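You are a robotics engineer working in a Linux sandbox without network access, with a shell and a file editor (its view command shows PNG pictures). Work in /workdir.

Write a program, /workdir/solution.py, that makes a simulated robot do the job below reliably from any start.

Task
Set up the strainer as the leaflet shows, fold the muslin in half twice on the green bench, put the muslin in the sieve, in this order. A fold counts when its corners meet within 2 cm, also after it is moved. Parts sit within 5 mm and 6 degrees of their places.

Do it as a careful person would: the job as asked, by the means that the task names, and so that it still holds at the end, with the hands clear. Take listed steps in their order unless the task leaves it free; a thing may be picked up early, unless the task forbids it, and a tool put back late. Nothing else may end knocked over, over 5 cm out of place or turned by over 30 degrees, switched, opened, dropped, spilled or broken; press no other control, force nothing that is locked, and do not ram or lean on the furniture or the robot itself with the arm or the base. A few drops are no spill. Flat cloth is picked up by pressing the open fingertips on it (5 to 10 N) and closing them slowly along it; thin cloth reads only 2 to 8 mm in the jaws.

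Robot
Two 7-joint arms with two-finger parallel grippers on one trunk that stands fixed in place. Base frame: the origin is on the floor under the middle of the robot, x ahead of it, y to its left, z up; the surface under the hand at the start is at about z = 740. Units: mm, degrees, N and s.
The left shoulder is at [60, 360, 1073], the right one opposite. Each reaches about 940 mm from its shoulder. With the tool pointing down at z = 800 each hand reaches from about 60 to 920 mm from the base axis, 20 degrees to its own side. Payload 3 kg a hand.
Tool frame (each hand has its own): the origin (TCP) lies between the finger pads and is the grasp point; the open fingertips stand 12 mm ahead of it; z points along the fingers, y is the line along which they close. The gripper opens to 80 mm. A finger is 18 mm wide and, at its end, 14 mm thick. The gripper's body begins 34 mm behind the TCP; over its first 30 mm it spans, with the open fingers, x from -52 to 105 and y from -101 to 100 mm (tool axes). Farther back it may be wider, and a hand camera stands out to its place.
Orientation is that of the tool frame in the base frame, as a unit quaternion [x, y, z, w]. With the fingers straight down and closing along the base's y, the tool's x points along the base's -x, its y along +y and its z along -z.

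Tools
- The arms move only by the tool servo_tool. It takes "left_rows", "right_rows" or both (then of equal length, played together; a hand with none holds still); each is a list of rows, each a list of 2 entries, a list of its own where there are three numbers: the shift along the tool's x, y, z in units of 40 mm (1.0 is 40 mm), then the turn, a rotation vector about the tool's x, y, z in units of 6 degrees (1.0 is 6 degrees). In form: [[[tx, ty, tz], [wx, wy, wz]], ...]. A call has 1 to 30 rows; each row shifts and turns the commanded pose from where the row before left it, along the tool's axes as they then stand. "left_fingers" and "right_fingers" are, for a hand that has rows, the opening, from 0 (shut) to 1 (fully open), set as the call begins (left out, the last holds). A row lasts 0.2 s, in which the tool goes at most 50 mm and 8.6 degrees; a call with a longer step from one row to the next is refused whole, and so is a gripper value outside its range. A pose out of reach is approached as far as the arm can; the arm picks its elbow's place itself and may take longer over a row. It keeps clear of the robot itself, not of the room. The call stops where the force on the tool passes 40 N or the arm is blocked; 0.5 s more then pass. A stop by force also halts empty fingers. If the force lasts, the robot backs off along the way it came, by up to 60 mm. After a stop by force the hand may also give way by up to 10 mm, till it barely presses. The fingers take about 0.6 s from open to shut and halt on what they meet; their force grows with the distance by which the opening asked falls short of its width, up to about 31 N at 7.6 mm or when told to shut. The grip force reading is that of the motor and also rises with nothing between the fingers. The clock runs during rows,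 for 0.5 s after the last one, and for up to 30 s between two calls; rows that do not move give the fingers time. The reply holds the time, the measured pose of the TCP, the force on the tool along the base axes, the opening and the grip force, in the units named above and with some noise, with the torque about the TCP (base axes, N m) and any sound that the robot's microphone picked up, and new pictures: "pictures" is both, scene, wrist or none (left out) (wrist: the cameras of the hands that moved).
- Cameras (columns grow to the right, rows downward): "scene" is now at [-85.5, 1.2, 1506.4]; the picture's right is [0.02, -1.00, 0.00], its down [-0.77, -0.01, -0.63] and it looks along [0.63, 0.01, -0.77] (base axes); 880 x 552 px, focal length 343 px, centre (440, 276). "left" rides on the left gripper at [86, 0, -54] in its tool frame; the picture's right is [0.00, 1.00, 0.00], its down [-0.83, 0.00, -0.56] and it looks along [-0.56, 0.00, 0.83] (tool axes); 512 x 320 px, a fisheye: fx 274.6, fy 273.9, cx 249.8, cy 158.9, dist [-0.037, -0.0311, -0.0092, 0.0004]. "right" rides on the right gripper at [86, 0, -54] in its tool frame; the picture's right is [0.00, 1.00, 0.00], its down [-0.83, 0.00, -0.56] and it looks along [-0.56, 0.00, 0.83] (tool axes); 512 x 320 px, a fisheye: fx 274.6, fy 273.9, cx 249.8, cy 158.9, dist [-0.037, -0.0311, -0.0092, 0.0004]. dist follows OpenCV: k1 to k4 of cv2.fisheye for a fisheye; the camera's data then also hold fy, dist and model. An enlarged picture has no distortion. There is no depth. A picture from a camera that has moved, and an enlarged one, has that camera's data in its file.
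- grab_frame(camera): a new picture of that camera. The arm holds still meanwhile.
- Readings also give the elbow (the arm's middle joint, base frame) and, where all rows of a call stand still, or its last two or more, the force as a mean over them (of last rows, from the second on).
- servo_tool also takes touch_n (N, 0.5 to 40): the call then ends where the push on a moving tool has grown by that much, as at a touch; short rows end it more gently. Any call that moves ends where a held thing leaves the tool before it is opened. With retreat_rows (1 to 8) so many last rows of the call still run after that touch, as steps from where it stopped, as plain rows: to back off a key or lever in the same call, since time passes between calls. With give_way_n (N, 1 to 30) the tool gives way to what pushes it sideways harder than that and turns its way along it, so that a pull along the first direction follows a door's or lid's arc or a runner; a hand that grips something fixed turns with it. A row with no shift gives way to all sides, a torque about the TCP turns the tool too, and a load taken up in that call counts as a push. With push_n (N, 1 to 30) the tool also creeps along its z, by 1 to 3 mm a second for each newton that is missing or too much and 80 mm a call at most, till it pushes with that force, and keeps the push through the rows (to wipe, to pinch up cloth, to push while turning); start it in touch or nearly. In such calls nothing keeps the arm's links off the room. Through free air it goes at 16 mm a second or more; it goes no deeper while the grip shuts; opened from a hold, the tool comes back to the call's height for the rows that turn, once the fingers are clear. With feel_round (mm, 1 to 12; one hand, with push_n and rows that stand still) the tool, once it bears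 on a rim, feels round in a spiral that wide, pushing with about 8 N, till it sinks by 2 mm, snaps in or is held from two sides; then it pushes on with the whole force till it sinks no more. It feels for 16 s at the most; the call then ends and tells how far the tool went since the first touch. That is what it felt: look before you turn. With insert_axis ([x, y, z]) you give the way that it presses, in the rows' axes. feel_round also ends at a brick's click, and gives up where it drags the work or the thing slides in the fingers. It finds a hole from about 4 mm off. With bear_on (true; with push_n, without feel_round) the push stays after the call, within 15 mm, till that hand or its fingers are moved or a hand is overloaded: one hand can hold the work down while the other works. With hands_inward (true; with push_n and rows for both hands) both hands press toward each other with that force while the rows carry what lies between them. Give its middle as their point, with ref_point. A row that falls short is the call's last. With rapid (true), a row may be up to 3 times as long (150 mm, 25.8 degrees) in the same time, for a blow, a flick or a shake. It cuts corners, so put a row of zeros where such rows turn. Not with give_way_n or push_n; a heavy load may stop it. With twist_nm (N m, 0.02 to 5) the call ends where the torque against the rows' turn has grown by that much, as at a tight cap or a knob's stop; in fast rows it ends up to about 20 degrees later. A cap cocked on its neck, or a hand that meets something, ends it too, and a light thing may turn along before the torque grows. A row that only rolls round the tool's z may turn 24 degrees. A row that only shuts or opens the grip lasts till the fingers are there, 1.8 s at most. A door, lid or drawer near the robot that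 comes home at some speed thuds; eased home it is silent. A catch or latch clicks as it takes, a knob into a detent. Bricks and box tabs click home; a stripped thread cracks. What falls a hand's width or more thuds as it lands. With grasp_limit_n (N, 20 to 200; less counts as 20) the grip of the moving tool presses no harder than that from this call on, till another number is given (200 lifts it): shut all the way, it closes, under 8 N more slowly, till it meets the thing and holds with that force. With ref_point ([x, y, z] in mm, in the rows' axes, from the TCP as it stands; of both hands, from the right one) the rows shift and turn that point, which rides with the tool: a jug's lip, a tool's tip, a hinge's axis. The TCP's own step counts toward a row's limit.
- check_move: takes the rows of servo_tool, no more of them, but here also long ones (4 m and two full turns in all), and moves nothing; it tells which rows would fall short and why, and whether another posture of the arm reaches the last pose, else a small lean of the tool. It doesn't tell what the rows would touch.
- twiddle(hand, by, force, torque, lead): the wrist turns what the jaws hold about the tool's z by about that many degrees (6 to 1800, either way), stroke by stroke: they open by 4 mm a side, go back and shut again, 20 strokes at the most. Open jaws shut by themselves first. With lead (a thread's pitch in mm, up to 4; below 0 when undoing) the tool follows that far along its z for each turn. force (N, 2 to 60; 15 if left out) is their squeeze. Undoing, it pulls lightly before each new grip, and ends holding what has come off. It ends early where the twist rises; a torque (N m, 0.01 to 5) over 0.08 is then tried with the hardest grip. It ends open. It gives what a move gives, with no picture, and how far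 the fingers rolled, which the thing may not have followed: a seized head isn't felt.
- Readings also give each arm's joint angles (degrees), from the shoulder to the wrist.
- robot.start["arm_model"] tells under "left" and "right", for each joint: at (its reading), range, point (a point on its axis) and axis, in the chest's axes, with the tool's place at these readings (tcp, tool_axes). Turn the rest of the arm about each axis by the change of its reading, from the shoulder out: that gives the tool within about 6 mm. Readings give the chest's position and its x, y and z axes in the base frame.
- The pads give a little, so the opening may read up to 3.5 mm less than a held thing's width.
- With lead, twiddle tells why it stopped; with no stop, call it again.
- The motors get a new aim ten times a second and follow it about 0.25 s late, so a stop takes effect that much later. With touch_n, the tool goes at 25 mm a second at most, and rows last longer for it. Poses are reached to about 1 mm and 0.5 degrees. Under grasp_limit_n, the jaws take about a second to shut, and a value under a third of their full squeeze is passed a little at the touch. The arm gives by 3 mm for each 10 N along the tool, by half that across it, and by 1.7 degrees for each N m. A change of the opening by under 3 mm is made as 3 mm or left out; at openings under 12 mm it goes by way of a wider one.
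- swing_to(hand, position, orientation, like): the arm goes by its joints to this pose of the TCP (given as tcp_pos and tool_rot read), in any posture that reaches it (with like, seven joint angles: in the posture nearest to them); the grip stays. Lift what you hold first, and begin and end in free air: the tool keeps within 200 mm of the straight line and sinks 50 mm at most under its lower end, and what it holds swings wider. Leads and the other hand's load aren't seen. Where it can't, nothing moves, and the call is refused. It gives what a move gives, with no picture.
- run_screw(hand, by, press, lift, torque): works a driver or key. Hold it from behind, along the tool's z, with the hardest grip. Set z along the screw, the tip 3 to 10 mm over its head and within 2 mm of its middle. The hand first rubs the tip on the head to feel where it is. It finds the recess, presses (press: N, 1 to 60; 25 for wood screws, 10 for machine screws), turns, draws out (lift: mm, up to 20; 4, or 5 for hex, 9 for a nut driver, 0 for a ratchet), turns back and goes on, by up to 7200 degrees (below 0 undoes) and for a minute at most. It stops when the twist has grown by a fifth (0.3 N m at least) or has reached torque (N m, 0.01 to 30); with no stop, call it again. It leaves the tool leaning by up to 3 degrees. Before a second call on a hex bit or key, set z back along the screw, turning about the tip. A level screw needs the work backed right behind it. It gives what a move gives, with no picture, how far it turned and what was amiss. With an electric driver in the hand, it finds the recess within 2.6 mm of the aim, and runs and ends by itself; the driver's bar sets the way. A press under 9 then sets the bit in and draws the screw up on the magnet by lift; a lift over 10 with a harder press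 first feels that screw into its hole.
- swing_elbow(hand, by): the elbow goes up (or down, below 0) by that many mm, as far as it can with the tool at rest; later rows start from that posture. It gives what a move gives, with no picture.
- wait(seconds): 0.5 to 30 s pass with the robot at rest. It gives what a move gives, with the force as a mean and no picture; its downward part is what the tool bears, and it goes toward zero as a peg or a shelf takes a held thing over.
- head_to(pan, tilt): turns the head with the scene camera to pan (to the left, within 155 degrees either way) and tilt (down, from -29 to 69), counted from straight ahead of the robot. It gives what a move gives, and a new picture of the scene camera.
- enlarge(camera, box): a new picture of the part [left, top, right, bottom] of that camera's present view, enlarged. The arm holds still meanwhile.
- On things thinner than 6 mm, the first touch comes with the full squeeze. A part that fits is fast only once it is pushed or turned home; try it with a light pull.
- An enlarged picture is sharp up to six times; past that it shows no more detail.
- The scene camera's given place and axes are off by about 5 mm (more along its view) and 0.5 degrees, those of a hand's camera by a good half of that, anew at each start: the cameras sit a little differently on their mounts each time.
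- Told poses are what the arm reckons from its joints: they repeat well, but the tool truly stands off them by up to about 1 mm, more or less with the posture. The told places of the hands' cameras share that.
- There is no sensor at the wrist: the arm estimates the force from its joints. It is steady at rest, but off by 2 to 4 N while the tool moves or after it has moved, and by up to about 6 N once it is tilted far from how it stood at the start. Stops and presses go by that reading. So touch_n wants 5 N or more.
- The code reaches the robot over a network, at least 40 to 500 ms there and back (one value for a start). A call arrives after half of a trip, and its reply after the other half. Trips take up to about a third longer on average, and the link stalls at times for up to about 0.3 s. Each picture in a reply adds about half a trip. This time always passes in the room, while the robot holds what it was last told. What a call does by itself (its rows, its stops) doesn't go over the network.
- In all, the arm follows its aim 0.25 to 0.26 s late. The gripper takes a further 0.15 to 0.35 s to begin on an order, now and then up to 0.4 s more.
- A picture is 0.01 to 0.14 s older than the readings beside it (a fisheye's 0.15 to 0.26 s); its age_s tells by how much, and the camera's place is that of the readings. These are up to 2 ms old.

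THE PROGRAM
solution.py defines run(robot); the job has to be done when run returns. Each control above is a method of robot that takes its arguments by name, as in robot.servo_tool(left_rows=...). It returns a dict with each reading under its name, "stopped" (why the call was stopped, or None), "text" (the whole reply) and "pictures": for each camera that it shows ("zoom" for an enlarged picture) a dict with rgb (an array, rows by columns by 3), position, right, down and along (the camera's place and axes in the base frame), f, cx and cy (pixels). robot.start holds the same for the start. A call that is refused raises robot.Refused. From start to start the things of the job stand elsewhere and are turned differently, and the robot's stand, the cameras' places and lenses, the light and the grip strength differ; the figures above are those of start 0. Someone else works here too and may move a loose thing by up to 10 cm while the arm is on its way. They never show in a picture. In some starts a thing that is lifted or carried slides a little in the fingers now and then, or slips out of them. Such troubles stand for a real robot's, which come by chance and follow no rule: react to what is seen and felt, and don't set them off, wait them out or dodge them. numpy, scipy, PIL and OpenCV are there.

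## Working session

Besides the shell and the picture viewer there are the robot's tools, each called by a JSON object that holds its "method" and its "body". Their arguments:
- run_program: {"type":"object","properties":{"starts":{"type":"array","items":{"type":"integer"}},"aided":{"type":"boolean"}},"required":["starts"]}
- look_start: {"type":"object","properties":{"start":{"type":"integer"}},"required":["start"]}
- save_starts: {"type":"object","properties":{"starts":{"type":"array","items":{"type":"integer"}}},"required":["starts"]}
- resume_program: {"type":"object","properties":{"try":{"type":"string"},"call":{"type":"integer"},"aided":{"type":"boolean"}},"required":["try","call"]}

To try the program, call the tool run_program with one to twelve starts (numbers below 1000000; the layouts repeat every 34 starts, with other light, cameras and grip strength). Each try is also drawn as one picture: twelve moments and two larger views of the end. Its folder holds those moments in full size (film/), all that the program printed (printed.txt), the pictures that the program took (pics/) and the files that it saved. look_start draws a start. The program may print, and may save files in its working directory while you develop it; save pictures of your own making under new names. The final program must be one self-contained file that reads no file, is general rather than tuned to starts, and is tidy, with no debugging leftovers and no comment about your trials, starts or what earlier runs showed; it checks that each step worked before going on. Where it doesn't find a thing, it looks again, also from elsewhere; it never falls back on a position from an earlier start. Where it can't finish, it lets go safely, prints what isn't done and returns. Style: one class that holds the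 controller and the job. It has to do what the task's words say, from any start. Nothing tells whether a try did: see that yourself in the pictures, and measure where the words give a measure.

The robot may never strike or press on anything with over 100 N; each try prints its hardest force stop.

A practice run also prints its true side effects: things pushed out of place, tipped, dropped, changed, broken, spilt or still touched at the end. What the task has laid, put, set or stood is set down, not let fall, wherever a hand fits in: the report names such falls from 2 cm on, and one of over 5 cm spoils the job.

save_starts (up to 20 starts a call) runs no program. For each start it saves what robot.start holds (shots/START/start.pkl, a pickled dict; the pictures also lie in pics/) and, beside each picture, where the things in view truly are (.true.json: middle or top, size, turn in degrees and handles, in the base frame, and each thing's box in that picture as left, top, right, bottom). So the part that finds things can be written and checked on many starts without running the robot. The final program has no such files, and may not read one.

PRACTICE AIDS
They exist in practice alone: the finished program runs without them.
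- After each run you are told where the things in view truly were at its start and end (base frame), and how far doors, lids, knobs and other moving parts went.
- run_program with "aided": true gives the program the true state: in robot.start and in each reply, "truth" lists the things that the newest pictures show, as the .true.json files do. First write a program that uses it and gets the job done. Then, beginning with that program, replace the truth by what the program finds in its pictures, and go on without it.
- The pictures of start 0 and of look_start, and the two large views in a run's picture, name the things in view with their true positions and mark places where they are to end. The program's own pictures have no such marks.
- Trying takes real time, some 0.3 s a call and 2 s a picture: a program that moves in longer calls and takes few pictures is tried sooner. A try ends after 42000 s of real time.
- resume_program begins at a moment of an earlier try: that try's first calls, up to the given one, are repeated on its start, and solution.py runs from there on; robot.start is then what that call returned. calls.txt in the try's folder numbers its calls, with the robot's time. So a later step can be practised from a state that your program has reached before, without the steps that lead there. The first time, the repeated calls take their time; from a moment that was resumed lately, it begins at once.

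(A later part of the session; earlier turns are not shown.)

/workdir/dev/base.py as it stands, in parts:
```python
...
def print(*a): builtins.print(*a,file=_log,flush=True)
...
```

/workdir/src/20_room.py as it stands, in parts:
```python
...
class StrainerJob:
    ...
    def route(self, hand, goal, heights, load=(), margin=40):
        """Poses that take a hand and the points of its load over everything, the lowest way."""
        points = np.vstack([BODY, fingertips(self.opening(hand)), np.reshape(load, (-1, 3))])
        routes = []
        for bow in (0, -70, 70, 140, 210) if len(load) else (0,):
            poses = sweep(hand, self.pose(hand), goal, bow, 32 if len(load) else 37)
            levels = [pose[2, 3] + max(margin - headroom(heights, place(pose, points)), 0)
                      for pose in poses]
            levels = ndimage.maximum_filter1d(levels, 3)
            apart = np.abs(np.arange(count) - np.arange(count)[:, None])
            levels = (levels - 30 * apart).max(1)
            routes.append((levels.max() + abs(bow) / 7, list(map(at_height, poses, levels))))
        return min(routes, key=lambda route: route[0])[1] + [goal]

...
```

```bash
cd /workdir && cat src/30_strainer.py src/90_job.py dev/b.sh dev/wrap.py dev/r2.py dev/lg.sh
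```

```text
    # ------------------------------------------------------------ setting up the strainer

    def seats(self, shape):
        """Where parts of this shape belong on the tub; x runs along the bearers."""
        if shape is SIEVE:
            return [self.tub["pose"] @ frame([0, 0, NOTCH_FLOOR + BAR])]
        return [self.tub["pose"] @ frame([0, y, NOTCH_FLOOR + BAR / 2]) for y in NOTCHES]

    def sits_on(self, thing, seat, tolerance=4.0):
        shape = thing["shape"]
        marks = [(120, 0, 0), (-120, 0, 0)] + ([(0, 120, 0), (0, -120, 0)] if shape is SIEVE else [])
        return any(np.abs(place(relative(seat, thing["pose"] @ same), marks) - marks).max() < tolerance
                   for same in symmetries(shape))

    def takings(self, thing, pose, hard, soft):
        """The ways in which a hand can get at a part that lies at this pose."""
        shape = thing["shape"]
        tips = fingertips(shape["width"] + 14)
        for hand, same, grip in product(HANDS, symmetries(shape), shape["grips"]):
            tool = pose @ same @ grip["come"]
            if (in_reach(hand, tool) and headroom(hard, place(tool, BODY)) > 3
                    and headroom(hard, place(tool, tips)) > 0):
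                on_cloth = headroom(soft, place(tool, tips)) < 0
                yield dict(grip, hand=hand, same=same, thing=thing, tool=tool,
                           cost=grip["cost"] + 4 * on_cloth + abs(wrist_turn(hand, tool)) / 200 + stretch_of(hand, tool) / 400)

    def fittings(self, takings):
        """Of these ways to take a part, those after which the same hand can seat it, best first."""
        plans = []
        for taking in takings:
            hand, shape = taking["hand"], taking["thing"]["shape"]
            if not taking["exact"]:
                continue
            taken = [bearer for bearer in self.bearers if bearer.get("seat") is not None]
            free = [seat for seat in self.seats(shape) if not any(self.sits_on(b, seat, 8) for b in taken)]
            seat = max(free, key=lambda seat: span(seat[:3, 3], (0, 0)))
            for goal in (seat, seat @ frame(0, turn(UP * 180))):
                tool = leaned_in(hand, goal @ taking["hold"], 5, REACH)
                if in_reach(hand, tool, REACH + 10):
                    cost = (taking["cost"] + abs(wrist_turn(hand, tool)) / 200 + stretch_of(hand, tool) / 200
                            + 20 * self.tall_map[map_cells(place(tool, BODY))].mean() ** 0.3)
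                    plans.append(dict(taking, cost=cost, end=tool, seat=relative(self.tub["pose"], goal)))
        return sorted(plans, key=lambda plan: plan["cost"])

    def relays(self, thing):
        """Ways to bring a part to a near free spot from which one hand can seat it."""
        shape, pose = thing["shape"], thing["pose"]
        hard, soft = self.heights(4, thing, cloth=False), self.heights(16, thing)
        roomy = self.heights(16, thing, cloth=False)
        takings = sorted(self.takings(thing, pose, hard, soft), key=lambda taking: taking["cost"])
        points = ground_grid(self.area[0] + 40, self.area[1] - 140, 25, shape["rest"]).reshape(-1, 3)
        points = sorted(points if takings else [], key=lambda point: span(point, pose[:3, 3]))
        for point, yaw in product(points, (90, 0)):
            spot = frame(point, turn(UP * yaw))
            foot = place(spot, shape["underside"])
            if headroom(soft, foot) < -1 or (foot[:, :2] < self.area[0] + 20).any():
                continue
            if not self.fittings(taking for taking in self.takings(thing, spot, roomy, soft)
                                 if taking["cost"] < 3.5 and in_reach(taking["hand"], taking["tool"], REACH - 20)):
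                continue
            plans = []
            for taking, same in product(takings, symmetries(shape)):
                hand, tool = taking["hand"], spot @ same @ taking["hold"]
                if in_reach(hand, tool) and headroom(roomy, place(tool, BODY)) > 3:
                    turned = abs(wrist_turn(hand, tool) - wrist_turn(hand, taking["tool"]))
                    plans.append(dict(taking, cost=taking["cost"] + turned / 100, end=tool, spot=spot @ same))
            yield from sorted(plans, key=lambda plan: plan["cost"])

    def first_feasible(self, plans):
        for plan in islice(plans, 25):
            stations = [shifted(plan[key], UP * z) for key in ("tool", "end") for z in (100, 0, 100)]
            if self.can_follow(plan["hand"], stations[:-1]):
                return plan
        return None

    def see_again(self, hand, thing):
        """The part's pose as this hand's camera shows it, unless it has been moved meanwhile."""
        seen = dict(thing)
        fit([self.look(hand)], [seen], self.things(thing))
        if seen["match"] < 0.5 or span(seen["pose"][:3, 3], thing["pose"][:3, 3]) > 8:
            raise RuntimeError(f"the {thing['shape']['name']} is not where it was seen")
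        return seen["pose"]

    def take(self, plan):
        """Look at the part once more from above, grip it and draw it clear."""
        hand, thing = plan["hand"], plan["thing"]
        shape = thing["shape"]
        thing["pose"] = thing["pose"] @ plan["same"]
        self.park([other for other in HANDS if other != hand])
        self.travel({hand: shifted(thing["pose"] @ plan["come"], UP * 130)}, opening=60, settle=2)
        thing["pose"] = self.see_again(hand, thing)
        tool = thing["pose"] @ plan["come"]
        self.move({hand: tool @ frame([0, 0, -38])}, opening=shape["width"] + 14, step=30, settle=1)
        self.see_again(hand, thing)
        if self.move({hand: tool}, touch_n=9):
            raise RuntimeError(f"the hand met something on its way to the {shape['name']}")
        self.set_fingers([hand], 0)
        held = np.linalg.inv(plan["hold"])
        held[[0, 2], 3] = relative(self.pose(hand), thing["pose"])[[0, 2], 3]
        self.load = dict(plan, origin=thing["pose"], held=held, bias=np.eye(4))
        self.see_load()
        bias = relative(self.load["held"], held)
        if np.abs(bias[:3, 3]).max() < 4:
            self.load.update(held=held, bias=bias)
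        foot = place(thing["pose"], shape["underside"])
        if ndimage.binary_dilation(self.cloth_map, iterations=6)[map_cells(foot)].any():
            cloth = ground_grid(MAP_LOW, MAP_HIGH, MAP_CELL)[self.cloth_map].mean(0)
            away = unit(level(tool[:3, 1] * (tool[:3, 1] @ (thing["pose"][:3, 3] - cloth)), 0))
            hard = self.heights(4, thing, cloth=False)
            points = np.vstack([foot, place(tool, BODY), place(tool, fingertips(shape["width"]))])
            slide = UP * 4
            while span(slide, (0, 0)) < 50 and headroom(hard, points + slide + 10 * away) > 0:
                slide = slide + 10 * away
            self.move({hand: [shifted(tool, UP * 4), shifted(tool, slide)]}, step=12)
        self.shift([hand], UP * 25, step=15)

    def feel_load(self):
        hand, thing = self.load["hand"], self.load["thing"]
        if abs(self.opening(hand) - thing["shape"]["width"]) > 4:
            raise RuntimeError(f"the {thing['shape']['name']} is not square in the jaws")
        thing["pose"] = self.pose(hand) @ self.load["held"]

    def see_load(self, *also):
        """Measure how the part sits in the jaws, and with it the other parts named.

        The bias is what this close view got wrong when the part had just been gripped.
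        """
        self.feel_load()
        hand, thing = self.load["hand"], self.load["thing"]
        seen = part(thing["shape"], thing["pose"] @ np.linalg.inv(self.load["bias"]), HELD)
        views = [self.look(hand)]
        if thing["shape"] is SIEVE or not self.load["exact"]:
            views.append(self.zoom_on(thing["pose"][:3, 3], 190))
        fit(views, [seen, *also], self.things(thing, *also))
        if seen["match"] < 0.3:
            raise RuntimeError(f"the {thing['shape']['name']} is not seen in the jaws")
        thing["pose"] = seen["pose"] @ self.load["bias"]
        self.load["held"] = relative(self.pose(hand), thing["pose"])

    def tool_for(self, goal, above):
        """The tool's pose that holds the load this far above a goal."""
        tool = shifted(goal, UP * above) @ np.linalg.inv(self.load["held"])
        return leaned_in(self.load["hand"], tool, 5, REACH)

    def carry(self, goal, above):
        hand, thing = self.load["hand"], self.load["thing"]
        load = place(self.load["held"], thing["shape"]["underside"])
        path = self.route(hand, self.tool_for(goal, above), self.heights(12, thing), load, margin=22)
        self.move({hand: path}, settle=2)

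    def release(self, hand, width):
        self.set_fingers([hand], width + 14)
        self.load = None
        clear = self.pose(hand) @ frame([0, 0, -40])
        self.move({hand: [clear, leaned_in(hand, shifted(clear, UP * 100))]}, step=30, settle=2)

    def set_down(self, goal):
        hand, thing = self.load["hand"], self.load["thing"]
        self.carry(goal, 25)
        self.see_load()
        self.move({hand: [self.tool_for(goal, 25), self.tool_for(goal, 8)]}, step=15)
        self.move({hand: self.tool_for(goal, -3)}, touch_n=6, step=3)
        thing.update(pose=goal, freedom=FLAT)
        self.release(hand, thing["shape"]["width"])

    def lower_onto(self, goal):
        """Line the load up just over its seat and lower it till it touches."""
        hand = self.load["hand"]
        hover = self.tool_for(goal, 22)
        ends = place(self.load["held"], [(-120, 0, 0), (120, 0, 0)])
        for _ in range(3):
            self.move({hand: hover}, step=15)
            if np.abs(place(hover, ends) - place(self.pose(hand), ends))[:, :2].max() < 0.7:
                break
        path = [self.tool_for(goal, z) for z in (18, 15, 12, 11, 10, 9, 8, 7, 6, 4, 2, 0.5, -0.5)]
        if self.move({hand: path}, touch_n=5, settle=1):
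            self.set_fingers([hand], 0, rows=1)

    def rub_in(self, goal, size):
        """Slide the load to and fro under a light push, then let it drop home and grip it again."""
        hand, width = self.load["hand"], self.load["thing"]["shape"]["width"]
        off = relative(goal, self.load["thing"]["pose"])
        square = goal @ np.linalg.inv(frame(level(off[:3, 3], 0), turn(UP * bearing(off[:3, 0]))))
        middle = square @ relative(goal, self.pose(hand))
        path = [shifted(middle, goal[:3, :3] @ [0.8 * size * np.sin(phase), size * np.sin(2 * phase), 0])
                for phase in np.linspace(0, 2 * np.pi, 25)]
        self.move({hand: path}, push_n=5)
        self.set_fingers([hand], width + 4, rows=2)
        self.set_fingers([hand], 0, rows=3)

    def seat(self):
        hand, thing, seat = self.load["hand"], self.load["thing"], self.load["seat"]
        self.carry(self.tub["pose"] @ seat, 45)
        self.see_load(self.tub)
        if self.tub["match"] < 0.4:
            raise RuntimeError("the tub is not where it was seen")
        self.lower_onto(self.tub["pose"] @ seat)
        for size in (2.0, 2.6, 3.4, 4.5):
            self.see_load(self.tub)
            if self.sits_on(thing, self.tub["pose"] @ seat):
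                break
            self.rub_in(self.tub["pose"] @ seat, size)
        self.release(hand, thing["shape"]["width"])
        self.confirm_seat(hand, thing, seat)

    def confirm_seat(self, hand, thing, seat):
        """Look from the hand and from the head whether the part that was let go sits on its seat."""
        thing["freedom"] = FREE
        above = self.look(hand)
        fit([above], [self.tub], self.things(self.tub), reaches=(8, 5, 3, 3))
        for other in self.bearers:
            if other.get("seat") is not None:
                other["pose"] = self.tub["pose"] @ other["seat"]
        fit([above, self.zoom_on(self.tub["pose"][:3, 3], 190)], [thing], self.things(thing))
        if thing["match"] > 0.55 and self.sits_on(thing, self.tub["pose"] @ seat):
            thing["seat"] = seat

    def build_step(self):
        """Make the next move toward the finished strainer. Tells whether it already stands."""
        self.survey()
        if len(self.bearers) < len(NOTCHES) or self.sieve is None:
            raise RuntimeError("a part of the strainer is not to be seen")
        loose = [bearer for bearer in self.bearers if bearer.get("seat") is None] or [self.sieve]
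        if self.sieve.get("seat") is not None:
            return True
        takings = [taking for thing in loose for taking in self.takings(
            thing, thing["pose"], self.heights(4, thing, cloth=False), self.heights(16, thing))]
        options = map(self.first_feasible, [self.fittings(takings), *map(self.relays, loose)])
        plan = next(filter(None, options), None)
        if plan is None:
            raise RuntimeError("no hand can get at the next part")
        self.take(plan)
        if "seat" in plan:
            self.seat()
        else:
            self.set_down(plan["spot"])
        return False

    # ------------------------------------------------------------ the whole job

    def let_go(self):
        """Set down what is still held, open the fingers and raise the hands."""
        if self.load and self.opening(self.load["hand"]) > 4:
            hand, origin = self.load["hand"], self.load["origin"]
            try:
                if span(self.pose(hand)[:3, 3], self.tool_for(origin, 0)[:3, 3]) > 15:
                    self.carry(origin, 25)
                self.move({hand: self.tool_for(origin, -3)}, touch_n=6)
            except RuntimeError as error:
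                print(f"While setting a part down: {error}")
            self.release(hand, self.opening(hand))
        self.load = None
        low = [hand for hand in HANDS if self.pose(hand)[2, 3] < BENCH + 150]
        if low:
            self.shift(low, UP * 70, step=20)

    def repeat(self, step, rounds):
        """Run a step until it reports its work as done, recovering from what goes wrong."""
        for _ in range(rounds):
            try:
                if step():
                    return
            except (RuntimeError, self.robot.Refused) as error:
                print(f"Trying again: {error}")
                self.let_go()
        raise RuntimeError("it did not work in the tries allowed")
#!/bin/bash
# build: b.sh [dev parts...]; no argument = clean program
cd /workdir; cat src/*.py > build.py; cp build.py solution.py
if [ $# -gt 0 ]; then cat dev/wrap.py >> solution.py; for p in "$@"; do cat dev/$p.py >> solution.py; done; fi
python3 -m py_compile solution.py


# ======== development wrapper ========
import builtins, pickle, time, traceback
np.set_printoptions(precision=1, suppress=True, linewidth=200)
_log = open('log.txt', 'a')
def log(*a): builtins.print(*a, file=_log, flush=True)
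def desc(t):
    P = t['pose']; e = Rotation.from_matrix(P[:3, :3]).as_euler('ZYX', degrees=True)
    return f"{P[:3,3]} {e} m{t['match']:.2f}"
def trace(j, save=True):
    """log the job's steps"""
    j.rec = []
    def hook(name, before=None, after=None):
        f = getattr(j, name)
        def g(*a, **k):
            if before: before(*a, **k)
            r = f(*a, **k)
            if after: after(r, *a, **k)
            return r
        setattr(j, name, g)
    j.hook = hook; j.calls = 0; j.truth = []
    class R:
        Refused = j.robot.Refused
        def __init__(s, r): s.r = r; s.start = r.start
        def __getattr__(s, n):
            def f(**k):
                j.calls += 1; r = getattr(s.r, n)(**k)
                if r.get('truth') and r.get('pictures'): j.truth = r['truth']['things'] if isinstance(r['truth'], dict) else r['truth']
                if r.get('stopped') and 'asked' not in r['stopped']: L('STOP', r['stopped'][:120])
                for key in r:
                    if not any(x in key for x in ('tcp_pos','tool_rot','ft_','opening','grip_force','joint','elbow','chest','head','truth','pictures','text','stopped','time_s','mean force','taken','stops so far','times;','allow a turn')): L('EXTRA', key, r[key])
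                return r
            return f
    j.robot = R(j.robot)
    def L(*a): log(f"[{j.calls} {j.readings['time_s']:.0f}s]", *a)
    j.L = L
    globals()['print'] = lambda *a: L('PRINT', *a)
    if save: hook('view_of', before=lambda c, p: j.rec.append((c, p, dict({k: v for k, v in j.readings.items() if k not in ('pictures', 'arm_model')}, call=j.calls, truth=j.truth))))
    hook('calibrate', after=lambda r, v: L('mounts', {k: m.round(2).tolist() for k, m in j.mounts.items()}, desc(j.tub)))
    hook('survey', after=lambda r: L('survey', *[f"{t['pose'][:3,3].round().astype(int)}{t['match']:.2f}" for t in j.things()]))
    hook('take', before=lambda p: L('take', p['hand'][0], p['thing']['shape']['name'], *p['thing']['pose'][:3, 3].round().astype(int), 'g', int(p['hold'][0, 3]), round(turn_vector(relative(p['hold'], p['come']))[0]), p['spot'][:2, 3] if 'spot' in p else ''))
    def held(r, *a):
        D = j.load['held'] @ j.load['hold']
        if np.abs(D[:3, 3]).max() > 3.5 or np.abs(turn_vector(D)).max() > 3 or j.load['thing']['match'] < .6: L('  held', D[:3, 3], turn_vector(D))
    hook('see_load', after=held)
    hook('rub_in', before=lambda g, s: L('  rub', s, relative(g, j.load['thing']['pose'])[:3, 3], turn_vector(relative(g, j.load['thing']['pose']))))
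    hook('confirm_seat', after=lambda r, h, t, s: t.get('seat') is None and L('  NOT seated', desc(dict(t, pose=relative(j.tub['pose'] @ s, t['pose'])))))
    hook('can_follow', after=lambda r, *a: r or L('  infeasible'))
def dump(j):
    pickle.dump(j.rec, open('rec.pkl', 'wb'))
    pickle.dump({k: getattr(j, k) for k in ('mounts', 'area', 'front', 'cloth_map', 'tall_map')} | {'poses': [t['pose'] for t in j.things()]}, open('state.pkl', 'wb'))
def run(robot):
    j=StrainerJob(robot); trace(j)
    try:
        j.find_bench(); j.calibrate(j.survey()); j.repeat(j.build_step,10); j.L('DONE')
    except Exception: log(*[l for l in traceback.format_exc().splitlines() if "^" not in l][-3:])
    finally: dump(j)
#!/bin/bash
# lg.sh [run prefix] [grep -v pattern]
cd /workdir; p=${1:-$(ls runs | tail -1 | cut -c1-3)}
for d in runs/$p*; do echo "== $d"; grep -Ev "survey|mounts${2:+|$2}" $d/log.txt | uniq -f2 | cut -c1-170; done
```

```bash
cd /workdir && python3 - <<'E'
p='src/20_room.py'; s=open(p).read()
s=s.replace("apart = np.abs(np.arange(count) - np.arange(count)[:, None])","apart = np.abs(np.arange(len(poses)) - np.arange(len(poses))[:, None])")
open(p,'w').write(s)
E
python3 -m pyflakes --version; python3 -m pylint --version; which ruff flake8
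cat > dev/lint.py <<'E'
"""undefined names and unknown self attributes"""
import ast, builtins, symtable, sys
src=open(sys.argv[1] if len(sys.argv)>1 else 'solution.py').read()
top=symtable.symtable(src,'s','exec')
G={s.get_name() for s in top.get_symbols() if s.is_assigned() or s.is_imported() or s.is_namespace()}|set(dir(builtins))
used=set()
def walk(t):
    for s in t.get_symbols():
        if s.is_global() and s.is_referenced():
            used.add(s.get_name())
            if s.get_name() not in G: print('UNDEFINED',s.get_name(),'in',t.get_name(),t.get_lineno())
    for c in t.get_children(): walk(c)
walk(top)
tree=ast.parse(src)
for c in [n for n in tree.body if isinstance(n,ast.ClassDef)]:
    defs={n.name for n in c.body if isinstance(n,ast.FunctionDef)}
    at=[n for n in ast.walk(c) if isinstance(n,ast.Attribute) and isinstance(n.value,ast.Name) and n.value.id=='self']
    st={n.attr for n in at if isinstance(n.ctx,ast.Store)}
    for n in at:
        if n.attr not in defs|st: print('NO ATTR',n.attr,n.lineno)
    if len(sys.argv)>2:
        ld={n.attr for n in ast.walk(tree) if isinstance(n,ast.Attribute) and isinstance(n.ctx,ast.Load)}
        print('unused members',sorted((defs|st)-ld-{'__init__'}))
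if len(sys.argv)>2:
    names={n.id for n in ast.walk(tree) if isinstance(n,ast.Name) and isinstance(n.ctx,ast.Load)}
    print('unused globals',sorted(G-set(dir(builtins))-names))
    for f in ast.walk(tree):
        if isinstance(f,ast.FunctionDef):
            s={n.id for n in ast.walk(f) if isinstance(n,ast.Name) and isinstance(n.ctx,ast.Store)}|{a.arg for a in f.args.args}
            l={n.id for n in ast.walk(f) if isinstance(n,ast.Name) and isinstance(n.ctx,ast.Load)}
            if s-l-{'_','self'}: print('unused locals',f.name,s-l-{'_','self'})
E
echo 'python3 dev/lint.py' >> dev/b.sh; dev/b.sh r2
```

```text
python3.13: No module named pyflakes
python3.13: No module named pylint
which: no ruff in (/usr/local/sbin:/usr/local/bin:/usr/sbin:/usr/bin:/sbin:/bin)
which: no flake8 in (/usr/local/sbin:/usr/local/bin:/usr/sbin:/usr/bin:/sbin:/bin)
```

```bash
cd /workdir && cat dev/base.py dev/e9.py dev/e15.py dev/e17.py
```

```text
import numpy as np, cv2, pickle, time
from scipy.spatial.transform import Rotation as Rot, Slerp
Z=740.0
_log=open('log.txt','a')
import builtins
def print(*a): builtins.print(*a,file=_log,flush=True)
def rot(axis,deg):
    a=np.asarray(axis,float); return Rot.from_rotvec(a/np.linalg.norm(a)*np.radians(deg)).as_matrix()
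DOWN=np.diag([-1.,1,-1])
def pose(p,yaw=0,lean=None,tx=0,ty=0):
    T=np.eye(4); T[:3,3]=p
    R=rot([0,0,1],yaw)@DOWN@rot([1,0,0],tx)@rot([0,1,0],ty)
    if lean is not None and np.linalg.norm(lean)>0:
        R=rot([-lean[1],lean[0],0],np.linalg.norm(lean))@R
    T[:3,:3]=R; return T
class B:
    def __init__(s,robot):
        s.r=robot; s.st=dict(robot.start); s.t0=time.time()
    def upd(s,r):
        s.st.update(r); 
        if r.get('stopped'): print('STOP',r['stopped'][:150])
        if r.get('stopped') and 'asked' not in r['stopped']: raise SystemError('stop')
        for k in r:
            if not any(x in k for x in ('tcp_pos','tool_rot','ft_','opening','grip_force','joint','elbow','chest','head','truth','pictures','text','stopped','time_s','mean force','taken','stops so far','times;')): print('  EXTRA',k,r[k])
        return r
    def T(s,h):
        T=np.eye(4); T[:3,3]=s.st[h+'_tcp_pos']; T[:3,:3]=Rot.from_quat(s.st[h+'_tool_rot']).as_matrix(); return T
    def show(s,tag,hs=('left','right')):
        print(f"{tag} t={s.st['time_s']}",*[f"| {h[0]} {s.st[h+'_tcp_pos']} F{s.st[h+'_ft_force']} o{s.st[h+'_opening']} g{s.st[h+'_grip_force']}" for h in hs])
    def move(s,paths,step=40,turn=8,fingers=None,hold=0,**kw):
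        paths={h:[s.T(h)]+(list(p) if isinstance(p,list) else [p]) for h,p in paths.items()}
        n=max(len(p) for p in paths.values())
        for p in paths.values(): p+= [p[-1]]*(n-len(p))
        dense={h:[] for h in paths}
        for i in range(n-1):
            k=1
            for p in paths.values():
                k=max(k,np.ceil(np.linalg.norm(p[i+1][:3,3]-p[i][:3,3])/step),np.ceil(np.degrees(Rot.from_matrix(p[i][:3,:3].T@p[i+1][:3,:3]).magnitude())/turn))
            k=int(k)
            for h,p in paths.items():
                rv=Rot.from_matrix(p[i][:3,:3].T@p[i+1][:3,:3]).as_rotvec()
                for j in range(1,k+1):
                    T=np.eye(4); T[:3,3]=p[i][:3,3]+(p[i+1][:3,3]-p[i][:3,3])*j/k; T[:3,:3]=p[i][:3,:3]@Rot.from_rotvec(rv*j/k).as_matrix()
                    dense[h].append(T)
        for h in dense: dense[h]+=[dense[h][-1]]*hold
        N=len(next(iter(dense.values())))
        for a in range(0,N,30):
            args=dict(kw)
            for h,d in dense.items():
                prev=s.T(h); rows=[]
                for T in d[a:a+30]:
                    D=np.linalg.inv(prev)@T
                    rows.append([np.round(D[:3,3]/40,5).tolist(),np.round(np.degrees(Rot.from_matrix(D[:3,:3]).as_rotvec())/6,5).tolist()]); prev=T
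                args[h+'_rows']=rows
                if fingers is not None and a==0: args[h+'_fingers']=(fingers[h] if isinstance(fingers,dict) else fingers)/80
            r=s.upd(s.r.servo_tool(**args))
            if r['stopped']: break
        return r
    def grip(s,hs,mm,n=5,**kw):
        a={}
        for h in hs: a[h+'_rows']=[[[0,0,0],[0,0,0]]]*n; a[h+'_fingers']=mm/80
        return s.upd(s.r.servo_tool(**a,**kw))
    def off(s,h,d):
        T=s.T(h); T[:3,3]+=d; return T
    def thing(s,n):
        t=s.st['truth']; t=t['things'] if isinstance(t,dict) else t
        return [x for x in t if x['name']==n and 'centre' in x]
    def cloth(s,tag=''):
        m=s.thing('muslin')
        if not m: print(tag,'no muslin'); return None
        m=m[0]; print(tag,'CLOTH',*[str(np.round(v).astype(int).tolist()).replace(' ','') if isinstance(v,list) else f'{k}={v}' for k,v in m.items() if k not in('name','corners','box','centre')]); return np.array(m['own_corners'])
    def zoom(s,P,mm):
        p=s.r.start['pictures'].get('scene') if not hasattr(s,'cam') else s.cam
        if p is None: p=s.upd(s.r.grab_frame(camera='scene'))['pictures']['scene']
        s.cam=p
        d=np.array(P)-p['position']; z=d@p['along']
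        u=np.array([p['cx']+p['f']*(d@p['right'])/z,p['cy']+p['f']*(d@p['down'])/z]); w=p['f']*mm/z
        return s.upd(s.r.enlarge(camera='scene',box=[max(0,int(u[0]-w)),max(0,int(u[1]-w*.627)),min(880,int(u[0]+w)),min(552,int(u[1]+w*.627))]))['pictures']['zoom']
PARK={'right':pose([300,-640,1120],0),'left':pose([300,640,1120],0)}
H=['left','right']; SG={'left':1,'right':-1}
def dirv(a): return rot([0,0,1],a)@[1.,0,0]
def ang(v): return np.degrees(np.arctan2(v[1],v[0]))
def unit(v): v=np.array([v[0],v[1],0.]); return v/np.linalg.norm(v)
def up(T,z): T=T.copy(); T[2,3]+=z; return T

def pinch(s,P,op=56,F=8,pic='none',must=True,hi=100):
    s.move({h:up(T,hi) for h,T in P.items()},fingers=op)
    for k in range(3):
        s.move({h:up(T,14) for h,T in P.items()},fingers=op); s.move({h:up(T,6) for h,T in P.items()},pictures=pic)
        s.grip(list(P),op,n=6,push_n=F); s.grip(list(P),0,n=4,push_n=F); s.grip(list(P),0,n=2); s.show(f'pinched {op}',list(P))
        P={h:T for h,T in P.items() if s.st[h+'_opening']<.5}
        if not P or not must: return
        s.move({h:up(T,30) for h,T in P.items()}); op=min(80,op+8); s.grip(list(P),op,n=4)
    raise SystemError('no pinch')
def pair(m,a,w,z,tilt=0,roll=0):
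    """two hands back to back; a = heading square to the line between them"""
    o={}
    for h in H:
        n=dirv(a+90*SG[h]); T=pose([0,0,0],a-90*SG[h],lean=n[:2]*tilt)
        T[:3,:3]=rot(dirv(a+90),roll)@T[:3,:3]
        T[:3,3]=np.array([m[0],m[1],740+z+9*np.sin(np.radians(tilt))])+n*w-12*T[:3,2]; o[h]=T
    return o
def go(s,ps,**k): return s.move({h:[p[h] for p in ps] for h in H},**k)
def rise(s,z=130,hs=H,**k): s.move({h:up(s.T(h),z) for h in hs},step=25,**k)
SIDE={'left':pose([380,480,1020],-60),'right':pose([380,-480,1020],60)}
def square(C,a,half=161.5):
    return np.array([np.array([C[0],C[1],740.])+dirv(a)*half*i+dirv(a+90)*half*j for i,j in ((-1,1),(-1,-1),(1,-1),(1,1))])
def stretch(s,c,ks,tg,d=24,F=5,over=2):
    P={};Q={}
    for h,k in ks.items():
        b=unit(unit(c[k-1]-c[k])+unit(c[(k+1)%4]-c[k])); 
        P[h]=pose([*(c[k]+b*d)[:2],752],-60*SG[h]); Q[h]=pose([*(tg[k]+unit(tg[k-2]-tg[k])*(d-over))[:2],752],-60*SG[h])
    s.move({h:[up(T,90),up(T,14)] for h,T in P.items()},fingers=0); s.move({h:up(T,5) for h,T in P.items()})
    s.grip(list(P),0,n=4,push_n=F); s.show('press')
    for h in Q: Q[h][2,3]=s.T(h)[2,3]
    s.move(Q,step=8,push_n=F); s.show('pulled'); rise(s,90)
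def hz(s,hs=H):
    for h in hs: s.upd(s.r.enlarge(camera=h,box=[150,130,350,319]))
def unjam(s,hs,lim=6):
    for k in range(4):
        J=[h for h in hs if s.st[h+'_opening']>lim]
        if not J: return
        T={h:s.T(h) for h in J}; W=lambda T,a:T@np.block([[rot([0,0,1],a),np.zeros((3,1))],[np.zeros((1,3)),1]])
        if k%2==0: s.move({h:[W(T[h],8),W(T[h],-8),T[h]] for h in J},hold=2)
        else: s.grip(J,24,n=2); s.grip(J,0,n=4)
        s.show(f'unjam {k}',J)
def arc(n=10,L=150,run=220,z1=10):
    return [(run*np.sin(t)**1.0*(.75)+run*.25*t/(np.pi/2),z1+(L-z1)*np.cos(t)) for t in np.linspace(0,np.pi/2,n)]
def spose(lp,op,rho,yaw=90):
    T=pose([0,0,0],yaw,lean=np.array([-rho,0.])); r=np.radians(rho); c=np.array([-np.cos(r),0,-np.sin(r)])
    T[:3,3]=np.array(lp)-12*T[:3,2]-op/2*c; return T
def scoop(s,h,E,y,rho=45,yaw=90,pic=True):
    P=lambda x,z,op:spose([E+x,y,740+z],op,rho,yaw)
    s.move({h:[spose([E+40,y-60,900],56,10,yaw),P(-45,60,56)]},fingers=56); s.show('above',[h]); print(s.st[h+'_joint angles'])
    s.move({h:[P(-45,-26,56),P(-4,-26,56)]},step=15); s.show('under',[h]); print(s.st[h+'_joint angles'])
    if pic: hz(s,[h])
    s.move({h:P(-4,0,56)},step=6)
    if pic: hz(s,[h])
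    for op in (44,32,20): s.move({h:P(-4,1,op)},fingers=op,hold=1)
    s.move({h:P(-2,4,0)},fingers=0,hold=4); s.show('scooped',[h])
    if pic: hz(s,[h])
def run(robot):
    s=B(robot); c=s.cloth('start')
    tg=square([610,20],0)
    for ks in ({'left':0,'right':2},{'left':3,'right':1},{'left':0,'right':2}):
        stretch(s,c,ks,tg); s.move(SIDE); s.zoom([610,20,740],260); c=s.cloth('after'); print(np.round([np.linalg.norm(c[i]-c[j]) for i,j in ((0,1),(1,2),(2,3),(3,0),(0,2),(1,3))]))
def run(robot):
    s=B(robot); c=s.cloth('start'); E=420; h='right'
    s.move({h:[pose([370,-200,850],0),pose([370,-200,738],0),pose([385,-200,738],0)]},fingers=0); s.move({h:pose([425,-200,738],0)},step=3,touch_n=5); s.show('edge',[h]); E=s.st['right_tcp_pos'][0]+9
    s.move({h:[pose([370,-200,738],0),pose([370,-200,900],0)]})
    l,r=(c[2]+c[3])/2,(c[1]+c[0])/2; m=(l+r)/2; a=ang(l-r)-90; w=140
    go(s,[pair(m,-30,200,200),pair(m,a,w,110)])
    pinch(s,pair(m,a,w,0),56); s.cloth('pinched')
    b=-90; d=dirv(b); q=np.array([E-32+161,-130,0])
    go(s,[pair(m,a,w,165),pair(q,b,w,165)],step=20)
    go(s,[pair(q-d*x,b,w,z,0,roll=-15*x/220) for x,z in arc(L=148,run=200)],step=15); s.cloth('laid')
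    go(s,[pair(q-d*200,b,w,10,0,roll=-15)]*4+[pair(q-d*260,b,w,16,0,roll=-15)],fingers=40,step=10)
    rise(s); go(s,[pair(m,-30,200,200)]); s.move(SIDE); s.zoom([560,0,740],260); c=s.cloth('fold1')
    h='right'; y=c[:2,1].mean()+76
    scoop(s,h,E,y); s.zoom([450,0,740],300)
    x1=c[2:,0].mean(); y1=c[2:,1].mean()+76
    F=[spose([E+(x1-20-E)*(1-np.cos(t))/2,y+(y1-y)*t/np.pi,744+125*np.sin(t)+8*t/np.pi],0,45-60*t/np.pi) for t in np.linspace(0,np.pi,13)[1:]]
    s.move({h:F[:6]},step=15,pictures='wrist'); s.zoom([560,0,740],260); s.cloth('top')
    s.move({h:F[6:10]},step=15,pictures='wrist'); s.cloth('desc')
    s.move({h:F[10:]},step=15,pictures='wrist'); s.cloth('down')
    s.grip([h],40,pictures='wrist'); rise(s,hs=[h]); s.move(SIDE); s.zoom([620,0,740],180); s.cloth('fold2')
def run(robot):
    s=B(robot); c=s.cloth('start'); h='left'; E=409.5
    C=np.array([636,10,0.]); R=120
    def P(th,run,z=754):
        cen=C+[-R,0,0]+R*dirv(-th)+dirv(-90-th)*run
        return pose([*(cen+dirv(90-th)*84)[:2],z],-90-th)
    s.move({h:[P(0,-25,850),P(0,-25,765)]},fingers=80); s.move({h:P(0,-25)},pictures='wrist'); s.show('',[h])
    s.move({h:[P(0,0)]+[P(t,0) for t in range(10,50,10)]},step=8,pictures='wrist'); s.cloth()
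    s.move({h:[P(t,0) for t in range(50,100,10)]},step=10,pictures='wrist'); c=s.cloth()
    s.move({h:P(90,c[:,0].mean()-E+10)},step=8,pictures='wrist'); c=s.cloth(); s.move({h:[s.off(h,[15,0,0]),s.off(h,[15,0,120])]}); s.move(SIDE); s.zoom([470,-100,740],180); c=s.cloth('pushed')
    h='right'; y=c[:,1].mean()+50
    scoop(s,h,E,y); s.cloth('scooped')
    s.move({h:[spose([E+20,y,800],0,35),spose([E+80,y,870],0,15),spose([E+140,y,910],0,0),spose([720,y,910],0,0)]},step=15,pictures='wrist'); s.zoom([720,y,840],180); s.cloth('hang')
    A=[spose([720-x,y,740+z],0,15*x/170) for x,z in arc(L=150,run=170)]
    s.move({h:A[:5]},step=15,pictures='wrist'); s.move({h:A[5:]},step=15,pictures='wrist'); s.cloth('laid')
    s.move({h:[A[-1]]*4+[s.off(h,[-20,0,30])]},fingers=60,step=10); rise(s,hs=[h]); s.move(SIDE); s.zoom([600,y,740],180); s.cloth('end')
```

{"method": "run_program", "body": {"starts": [2,22]}}

```text
start 2: the program ran to its end; ended at 202 s after 120 calls; force stops 0; side effects: none; picture: runs/039_start2/film.png
truly, at the start (base frame, mm): straining tub middle [615.0, -385.0, 777.0], turned -19.0 degrees; wooden bearer middle [444.0, 285.0, 759.0], turned 95.0 degrees; wooden bearer middle [385.0, -25.0, 759.0], turned -93.0 degrees; wooden bearer middle [391.0, -322.0, 759.0], turned -92.0 degrees; sieve middle [636.0, 266.0, 758.0], turned -85.0 degrees; muslin middle [579.0, -69.0, 740.0], its own corners [[400.0, 84.0, 741.0], [427.0, -238.0, 741.0], [750.0, -217.0, 741.0], [722.0, 105.0, 741.0]], 100% lying open; green bench top [670.0, -50.0, 740.0], turned -90.0 degrees; sieve top [636.0, 266.0, 744.0], turned -85.0 degrees; leaflet middle [887.0, -76.0, 873.0], turned -91.0 degrees
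truly, at the end (base frame, mm): straining tub middle [615.0, -385.0, 777.0], turned -19.0 degrees; wooden bearer middle [591.0, -456.0, 814.0], turned -19.0 degrees; wooden bearer middle [616.0, -385.0, 814.0], turned 161.0 degrees; wooden bearer middle [640.0, -314.0, 814.0], turned -19.0 degrees; sieve middle [619.0, -387.0, 841.0], turned -19.0 degrees; muslin middle [579.0, -69.0, 740.0], its own corners [[400.0, 84.0, 741.0], [427.0, -238.0, 741.0], [750.0, -217.0, 741.0], [722.0, 105.0, 741.0]], 100% lying open; green bench top [670.0, -50.0, 740.0], turned -90.0 degrees; sieve top [619.0, -387.0, 827.0], turned -19.0 degrees

start 22: the program ran to its end; ended at 268 s after 151 calls; force stops 0; side effects: none; picture: runs/039_start22/film.png
truly, at the start (base frame, mm): straining tub middle [737.0, -374.0, 777.0], turned 97.0 degrees; wooden bearer middle [375.0, 400.0, 759.0], turned 87.0 degrees; wooden bearer middle [389.0, 16.0, 759.0], turned -89.0 degrees; wooden bearer middle [397.0, -392.0, 759.0], turned -105.0 degrees; sieve middle [567.0, 302.0, 758.0], turned 12.0 degrees; muslin middle [585.0, -29.0, 741.0], its own corners [[398.0, 86.0, 770.0], [467.0, -223.0, 741.0], [780.0, -142.0, 741.0], [692.0, 169.0, 741.0]], 100% lying open; green bench top [670.0, 0.0, 740.0], turned -90.0 degrees; sieve top [567.0, 302.0, 744.0], turned 12.0 degrees; leaflet middle [858.0, 16.0, 873.0], turned -82.0 degrees
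truly, at the end (base frame, mm): straining tub middle [743.0, -376.0, 777.0], turned 98.0 degrees; wooden bearer middle [743.0, -375.0, 814.0], turned 98.0 degrees; wooden bearer middle [668.0, -384.0, 814.0], turned -83.0 degrees; wooden bearer middle [818.0, -366.0, 814.0], turned -82.0 degrees; sieve middle [743.0, -376.0, 841.0], turned 8.0 degrees; muslin middle [585.0, -29.0, 740.0], its own corners [[380.0, 86.0, 741.0], [467.0, -223.0, 741.0], [780.0, -142.0, 741.0], [692.0, 169.0, 741.0]], 100% lying open; green bench top [670.0, 0.0, 740.0], turned -90.0 degrees; sieve top [743.0, -376.0, 827.0], turned 98.0 degrees
```

```bash
cd /workdir && dev/lg.sh
```

```text
== runs/039_start2
[15 27s] EXTRA every row is in reach 
[15 27s] take r bearer 445 285 759 g -62 0 
[35 61s] EXTRA every row is in reach 
[35 61s] take r bearer 385 -25 759 g -62 0 
[57 96s] EXTRA every row is in reach 
[57 96s] take l bearer 392 -322 759 g -62 0 [ 361. -363.]
[75 129s] EXTRA every row is in reach 
[75 129s] take r bearer 361 -363 759 g -62 0 
[97 162s] EXTRA every row is in reach 
[97 162s] take r sieve 637 266 740 g 0 0 
[120 202s] DONE
== runs/039_start22
[15 26s] EXTRA every row is in reach 
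[15 26s] take r bearer 397 -393 759 g -62 0 
[31 52s]   rub 2.0 [ 0.2 -0.1  4.2] [-0.5 -1.9  0.3]
[42 71s] EXTRA every row is in reach 
[42 71s] take r bearer 374 401 759 g -62 0 
[64 111s] EXTRA every row is in reach 
[64 111s] take r bearer 389 15 759 g -62 0 
[84 146s]   NOT seated [-1.3 -0.1  2.2] [-0.1  1.4  0.2] m0.97
[88 153s] EXTRA every row is in reach 
[88 153s] take r bearer 669 -388 809 g -62 12 
[95 165s]   held [0.1 0.5 5.6] [-0.5 -0.6  0.1]
[104 177s]   rub 2.0 [-0.4 -1.1  3.1] [-0.4  0.9 -0.2]
[108 186s]   rub 2.6 [-0.4 -0.5  1.5] [-0.6  1.5  0. ]
[112 196s]   rub 3.4 [-0.7 -0.8  1.7] [-0.6  1.5 -0.1]
[116 206s]   rub 4.5 [0.1 0.  1.3] [-0.6  1.7 -0.2]
[126 225s] EXTRA every row is in reach 
[126 225s] take r sieve 567 301 740 g 0 0 
[151 268s] DONE
```

View /workdir/runs/039_start2/film.png

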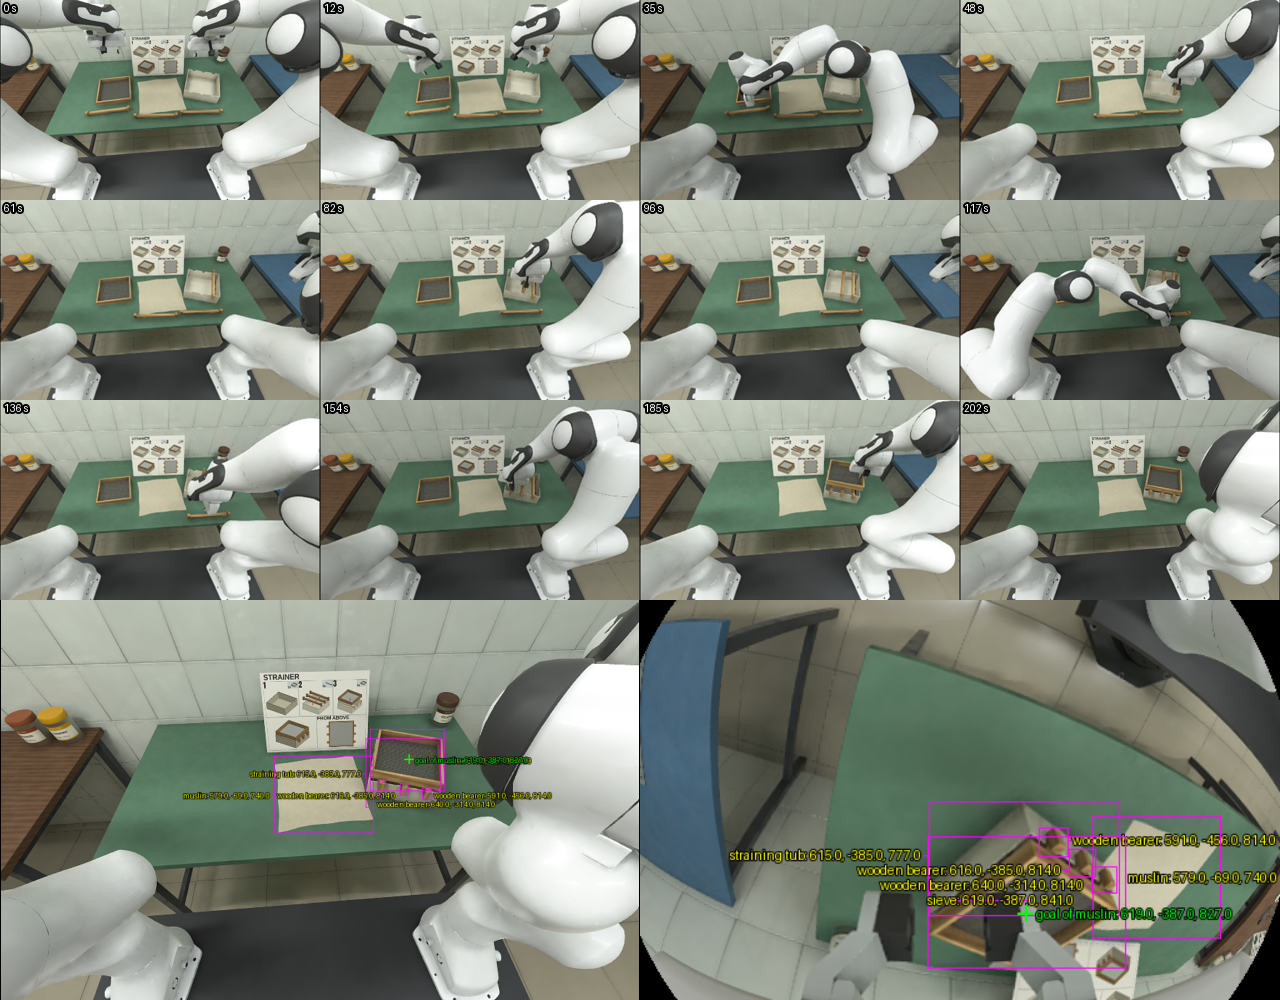

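```bash
cd /workdir && cat dev/off.py dev/sheet.py dev/embed.py; grep -E "mounts|survey" runs/039_start2/log.txt | cut -c1-250; sed -n 97,122p runs/039_start2/calls.txt | cut -c1-150; grep -E "mounts|survey" runs/039_start22/log.txt | cut -c1-250
```

```text
import pickle,json,time,sys,glob
exec(''.join(open(f).read() for f in sorted(glob.glob('/workdir/src/*.py'))))
np.set_printoptions(precision=2,suppress=True,linewidth=200)
class Fake: start={k:v for k,v in pickle.load(open('/workdir/shots/0/start.pkl','rb')).items() if k!='pictures'}
def load(run):
    rec=pickle.load(open(sorted(glob.glob(f'/workdir/runs/{run}'))[-1]+'/rec.pkl','rb')); j=StrainerJob(Fake()); V=[]
    for c,p,r in rec:
        j.readings=r; V.append(j.view_of(c,p))
    return j,V
def truth(s):
    T=json.load(open(f'/workdir/shots/{s%34}/pics/000_scene.true.json'))['things']; o=[]
    for n,sh,z in (('straining tub',TUB,740),('sieve',SIEVE,740),('wooden bearer',BEARER,759)):
        o+=[part(sh,frame(level(t['centre'],z),turn(UP*t['yaw']))) for t in T if t['name']==n and 'centre' in t]
    return o
def draw(v,things,k=1,edges=True):
    im=cv2.resize(np.ascontiguousarray(v['rgb'][...,::-1]),None,fx=k,fy=k,interpolation=cv2.INTER_CUBIC)
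    for t in things:
        P,N,px=outline(v,t,things)
        if not len(P): continue
        o,f=find_edges(v,t['shape']['colour'],P,N,np.maximum(3,4*px))
        for u,w in zip(*project(v,P)): cv2.circle(im,(int((u+.5)*k),int((w+.5)*k)),1,(0,0,255),-1)
        if edges:
            for u,w in zip(*project(v,(P+N*o[:,None])[f])): cv2.circle(im,(int((u+.5)*k),int((w+.5)*k)),1,(255,255,0),-1)
    return im
def tile(ims,cols,name='a'):
    H=max(i.shape[0] for i in ims); W=max(i.shape[1] for i in ims)
    ims=[cv2.copyMakeBorder(i,0,H-i.shape[0],0,W-i.shape[1],0) for i in ims]
    while len(ims)%cols: ims.append(ims[0]*0)
    cv2.imwrite(f'/workdir/view/{name}.png',np.vstack([np.hstack(ims[i:i+cols]) for i in range(0,len(ims),cols)]))
def state(run):
    j,V=load(run); st=pickle.load(open(sorted(glob.glob(f'/workdir/runs/{run}'))[-1]+'/state.pkl','rb'))
    for k in MOUNT: j.mounts[k][:]=st['mounts'][k]
    for k in ('area','front','cloth_map','tall_map'): setattr(j,k,st[k])
    j.overview=V[0]; j.poses=st['poses']; return j,V
def cols(v): return np.uint8([[0,120,0],[150,220,230],[0,80,200],[200,0,0],[0,0,0]])[v['colours']]
def maps(j): return np.uint8(np.dstack([j.cloth_map*255,j.cloth_map*255,j.tall_map*255]))[::-1,::-1]
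import cv2,numpy as np,glob,sys,os
# usage: sheet.py run cols width [indices or a-b]
run=sorted(glob.glob(f'/workdir/runs/{sys.argv[1]}*'))[-1]; cols=int(sys.argv[2]); W=int(sys.argv[3])
fs=[f for f in sorted(glob.glob(run+'/pics/*.png'),key=lambda f:(int(os.path.basename(f).split('_')[0]),f)) if not os.path.basename(f).startswith('000')]
if len(sys.argv)>4:
    keep=[]
    for a in sys.argv[4:]:
        if a.isalpha(): fs=[f for f in fs if a in os.path.basename(f)]; continue
        lo,hi=(a.split('-')+[a])[:2]; keep+=range(int(lo),int(hi)+1)
    if keep: fs=[f for f in fs if int(os.path.basename(f).split('_')[0]) in keep]
H=int(W*float(os.environ.get("AR",.627))); ims=[]
for f in fs:
    im=cv2.imread(f); k=min(W/im.shape[1],H/im.shape[0]); im=cv2.resize(im,None,fx=k,fy=k,interpolation=cv2.INTER_AREA)
    o=np.zeros((H,W,3),np.uint8); o[:im.shape[0],:im.shape[1]]=im[:H,:W]; cv2.putText(o,os.path.basename(f)[:-4],(4,16),0,.55,(0,255,255),1); ims.append(o)
while len(ims)%cols: ims.append(np.zeros_like(ims[0]))
cv2.imwrite('/workdir/view/a.png',np.vstack([np.hstack(ims[i:i+cols]) for i in range(0,len(ims),cols)])); print(run,len(fs))
import sys,glob,base64,zlib,pickle
run=sorted(glob.glob(f'/workdir/runs/{sys.argv[1]}'))[-1]
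b=base64.b85encode(zlib.compress(open(run+'/'+(sys.argv[2] if len(sys.argv)>2 else 'state')+'.pkl','rb').read())).decode()
open('/workdir/dev/st.py','w').write(f'''
import base64,zlib
def restore(robot):
    st=pickle.loads(zlib.decompress(base64.b85decode({b!r})))
    if 'arm_model' not in robot.start: robot.start['arm_model']={pickle.load(open('/workdir/shots/0/start.pkl','rb'))['arm_model']!r}
    j=StrainerJob(robot); trace(j)
    for k in ('mounts','area','front','cloth_map','tall_map'): setattr(j,k,st[k])
    P=st['poses']; j.tub=part(TUB,P[0]); j.sieve=part(SIEVE,P[1]); j.bearers=[part(BEARER,p) for p in P[2:]]
    j.overview=j.look('scene'); return j
''')
[3 4s] survey [ 612 -374  740]0.94 [635 277 740]0.98 [444 296 759]0.95 [383 -15 759]0.95 [ 388 -312  759]0.93
[12 21s] mounts {'scene': [3.65, -0.69, 1.68, 0.12, 0.35, -0.14], 'left': [2.88, 0.73, 2.89, -0.19, -0.19, -0.14], 'right': [2.13, 0.26, -4.88, -0.16, -0.04, 0.26]} [ 615.6 -384.8  740. ] [161.2  -0.   -0. ] m0.85
[14 27s] survey [ 616 -385  740]0.95 [637 266 740]0.98 [445 285 759]0.96 [385 -25 759]0.97 [ 392 -322  759]0.95
[34 61s] survey [ 616 -385  740]0.95 [637 266 740]0.97 [ 592 -456  814]0.89 [385 -25 759]0.97 [ 392 -322  759]0.95
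[56 96s] survey [ 616 -385  740]0.94 [637 266 740]0.98 [ 592 -456  814]0.89 [ 616 -385  814]0.90 [ 392 -322  759]0.95
[74 129s] survey [ 616 -385  740]0.94 [637 266 740]0.97 [ 592 -456  814]0.89 [ 616 -385  814]0.90 [ 361 -363  759]0.95
[96 162s] survey [ 616 -385  740]0.94 [637 266 740]0.98 [ 592 -456  814]0.89 [ 616 -385  814]0.90 [ 640 -314  814]0.90
[120 202s] survey [ 616 -385  740]0.91 [ 616 -385  823]0.98 [ 591 -456  814]0.89 [ 616 -385  814]0.90 [ 640 -314  814]0.90
97 163.2 s check_move
98 170.3 s servo_tool
99 170.5 s grab_frame
100 172.3 s servo_tool
101 172.4 s grab_frame
102 175.0 s servo_tool
103 176.8 s servo_tool
104 177.0 s grab_frame
105 177.3 s enlarge
106 178.7 s servo_tool
107 185.4 s servo_tool
108 186.7 s servo_tool
109 186.8 s grab_frame
110 187.1 s enlarge
111 188.4 s servo_tool
112 192.1 s servo_tool
113 192.2 s grab_frame
114 192.4 s enlarge
115 194.6 s servo_tool
116 196.8 s servo_tool
117 197.0 s grab_frame
118 197.3 s enlarge
119 202.2 s servo_tool
120 202.3 s enlarge
[3 3s] survey [ 719 -366  740]0.75 [551 303 740]0.86 [374  19 759]0.95 [360 401 759]0.95 [ 382 -386  759]0.89
[12 20s] mounts {'scene': [1.49, -4.19, -1.45, 0.53, 0.14, -0.03], 'left': [3.01, 3.34, -3.55, 0.03, 0.13, 0.09], 'right': [1.27, 0.77, -1.62, 0.14, -0.44, 0.17]} [ 737.2 -374.2  739.9] [97.4  0.   0. ] m0.93
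[14 26s] survey [ 737 -374  740]0.99 [567 301 740]0.99 [389  15 759]0.96 [374 401 759]0.96 [ 397 -393  759]0.85
[41 71s] survey [ 738 -374  740]0.96 [567 301 740]0.99 [389  15 759]0.95 [374 401 759]0.96 [ 812 -365  814]0.97
[63 111s] survey [ 738 -374  740]0.76 [567 301 740]0.99 [389  15 759]0.95 [ 738 -374  814]0.98 [ 812 -364  814]0.97
[87 153s] survey [ 738 -373  740]0.96 [567 301 740]0.98 [ 669 -388  809]0.97 [ 738 -373  814]0.98 [ 812 -364  814]0.97
[125 225s] survey [ 743 -375  740]0.94 [567 301 740]0.99 [ 668 -385  814]0.98 [ 743 -375  814]0.98 [ 817 -365  814]0.97
[151 268s] survey [ 743 -377  740]0.87 [ 743 -377  823]0.95 [ 669 -387  814]0.98 [ 743 -377  814]0.98 [ 817 -367  814]0.97
```

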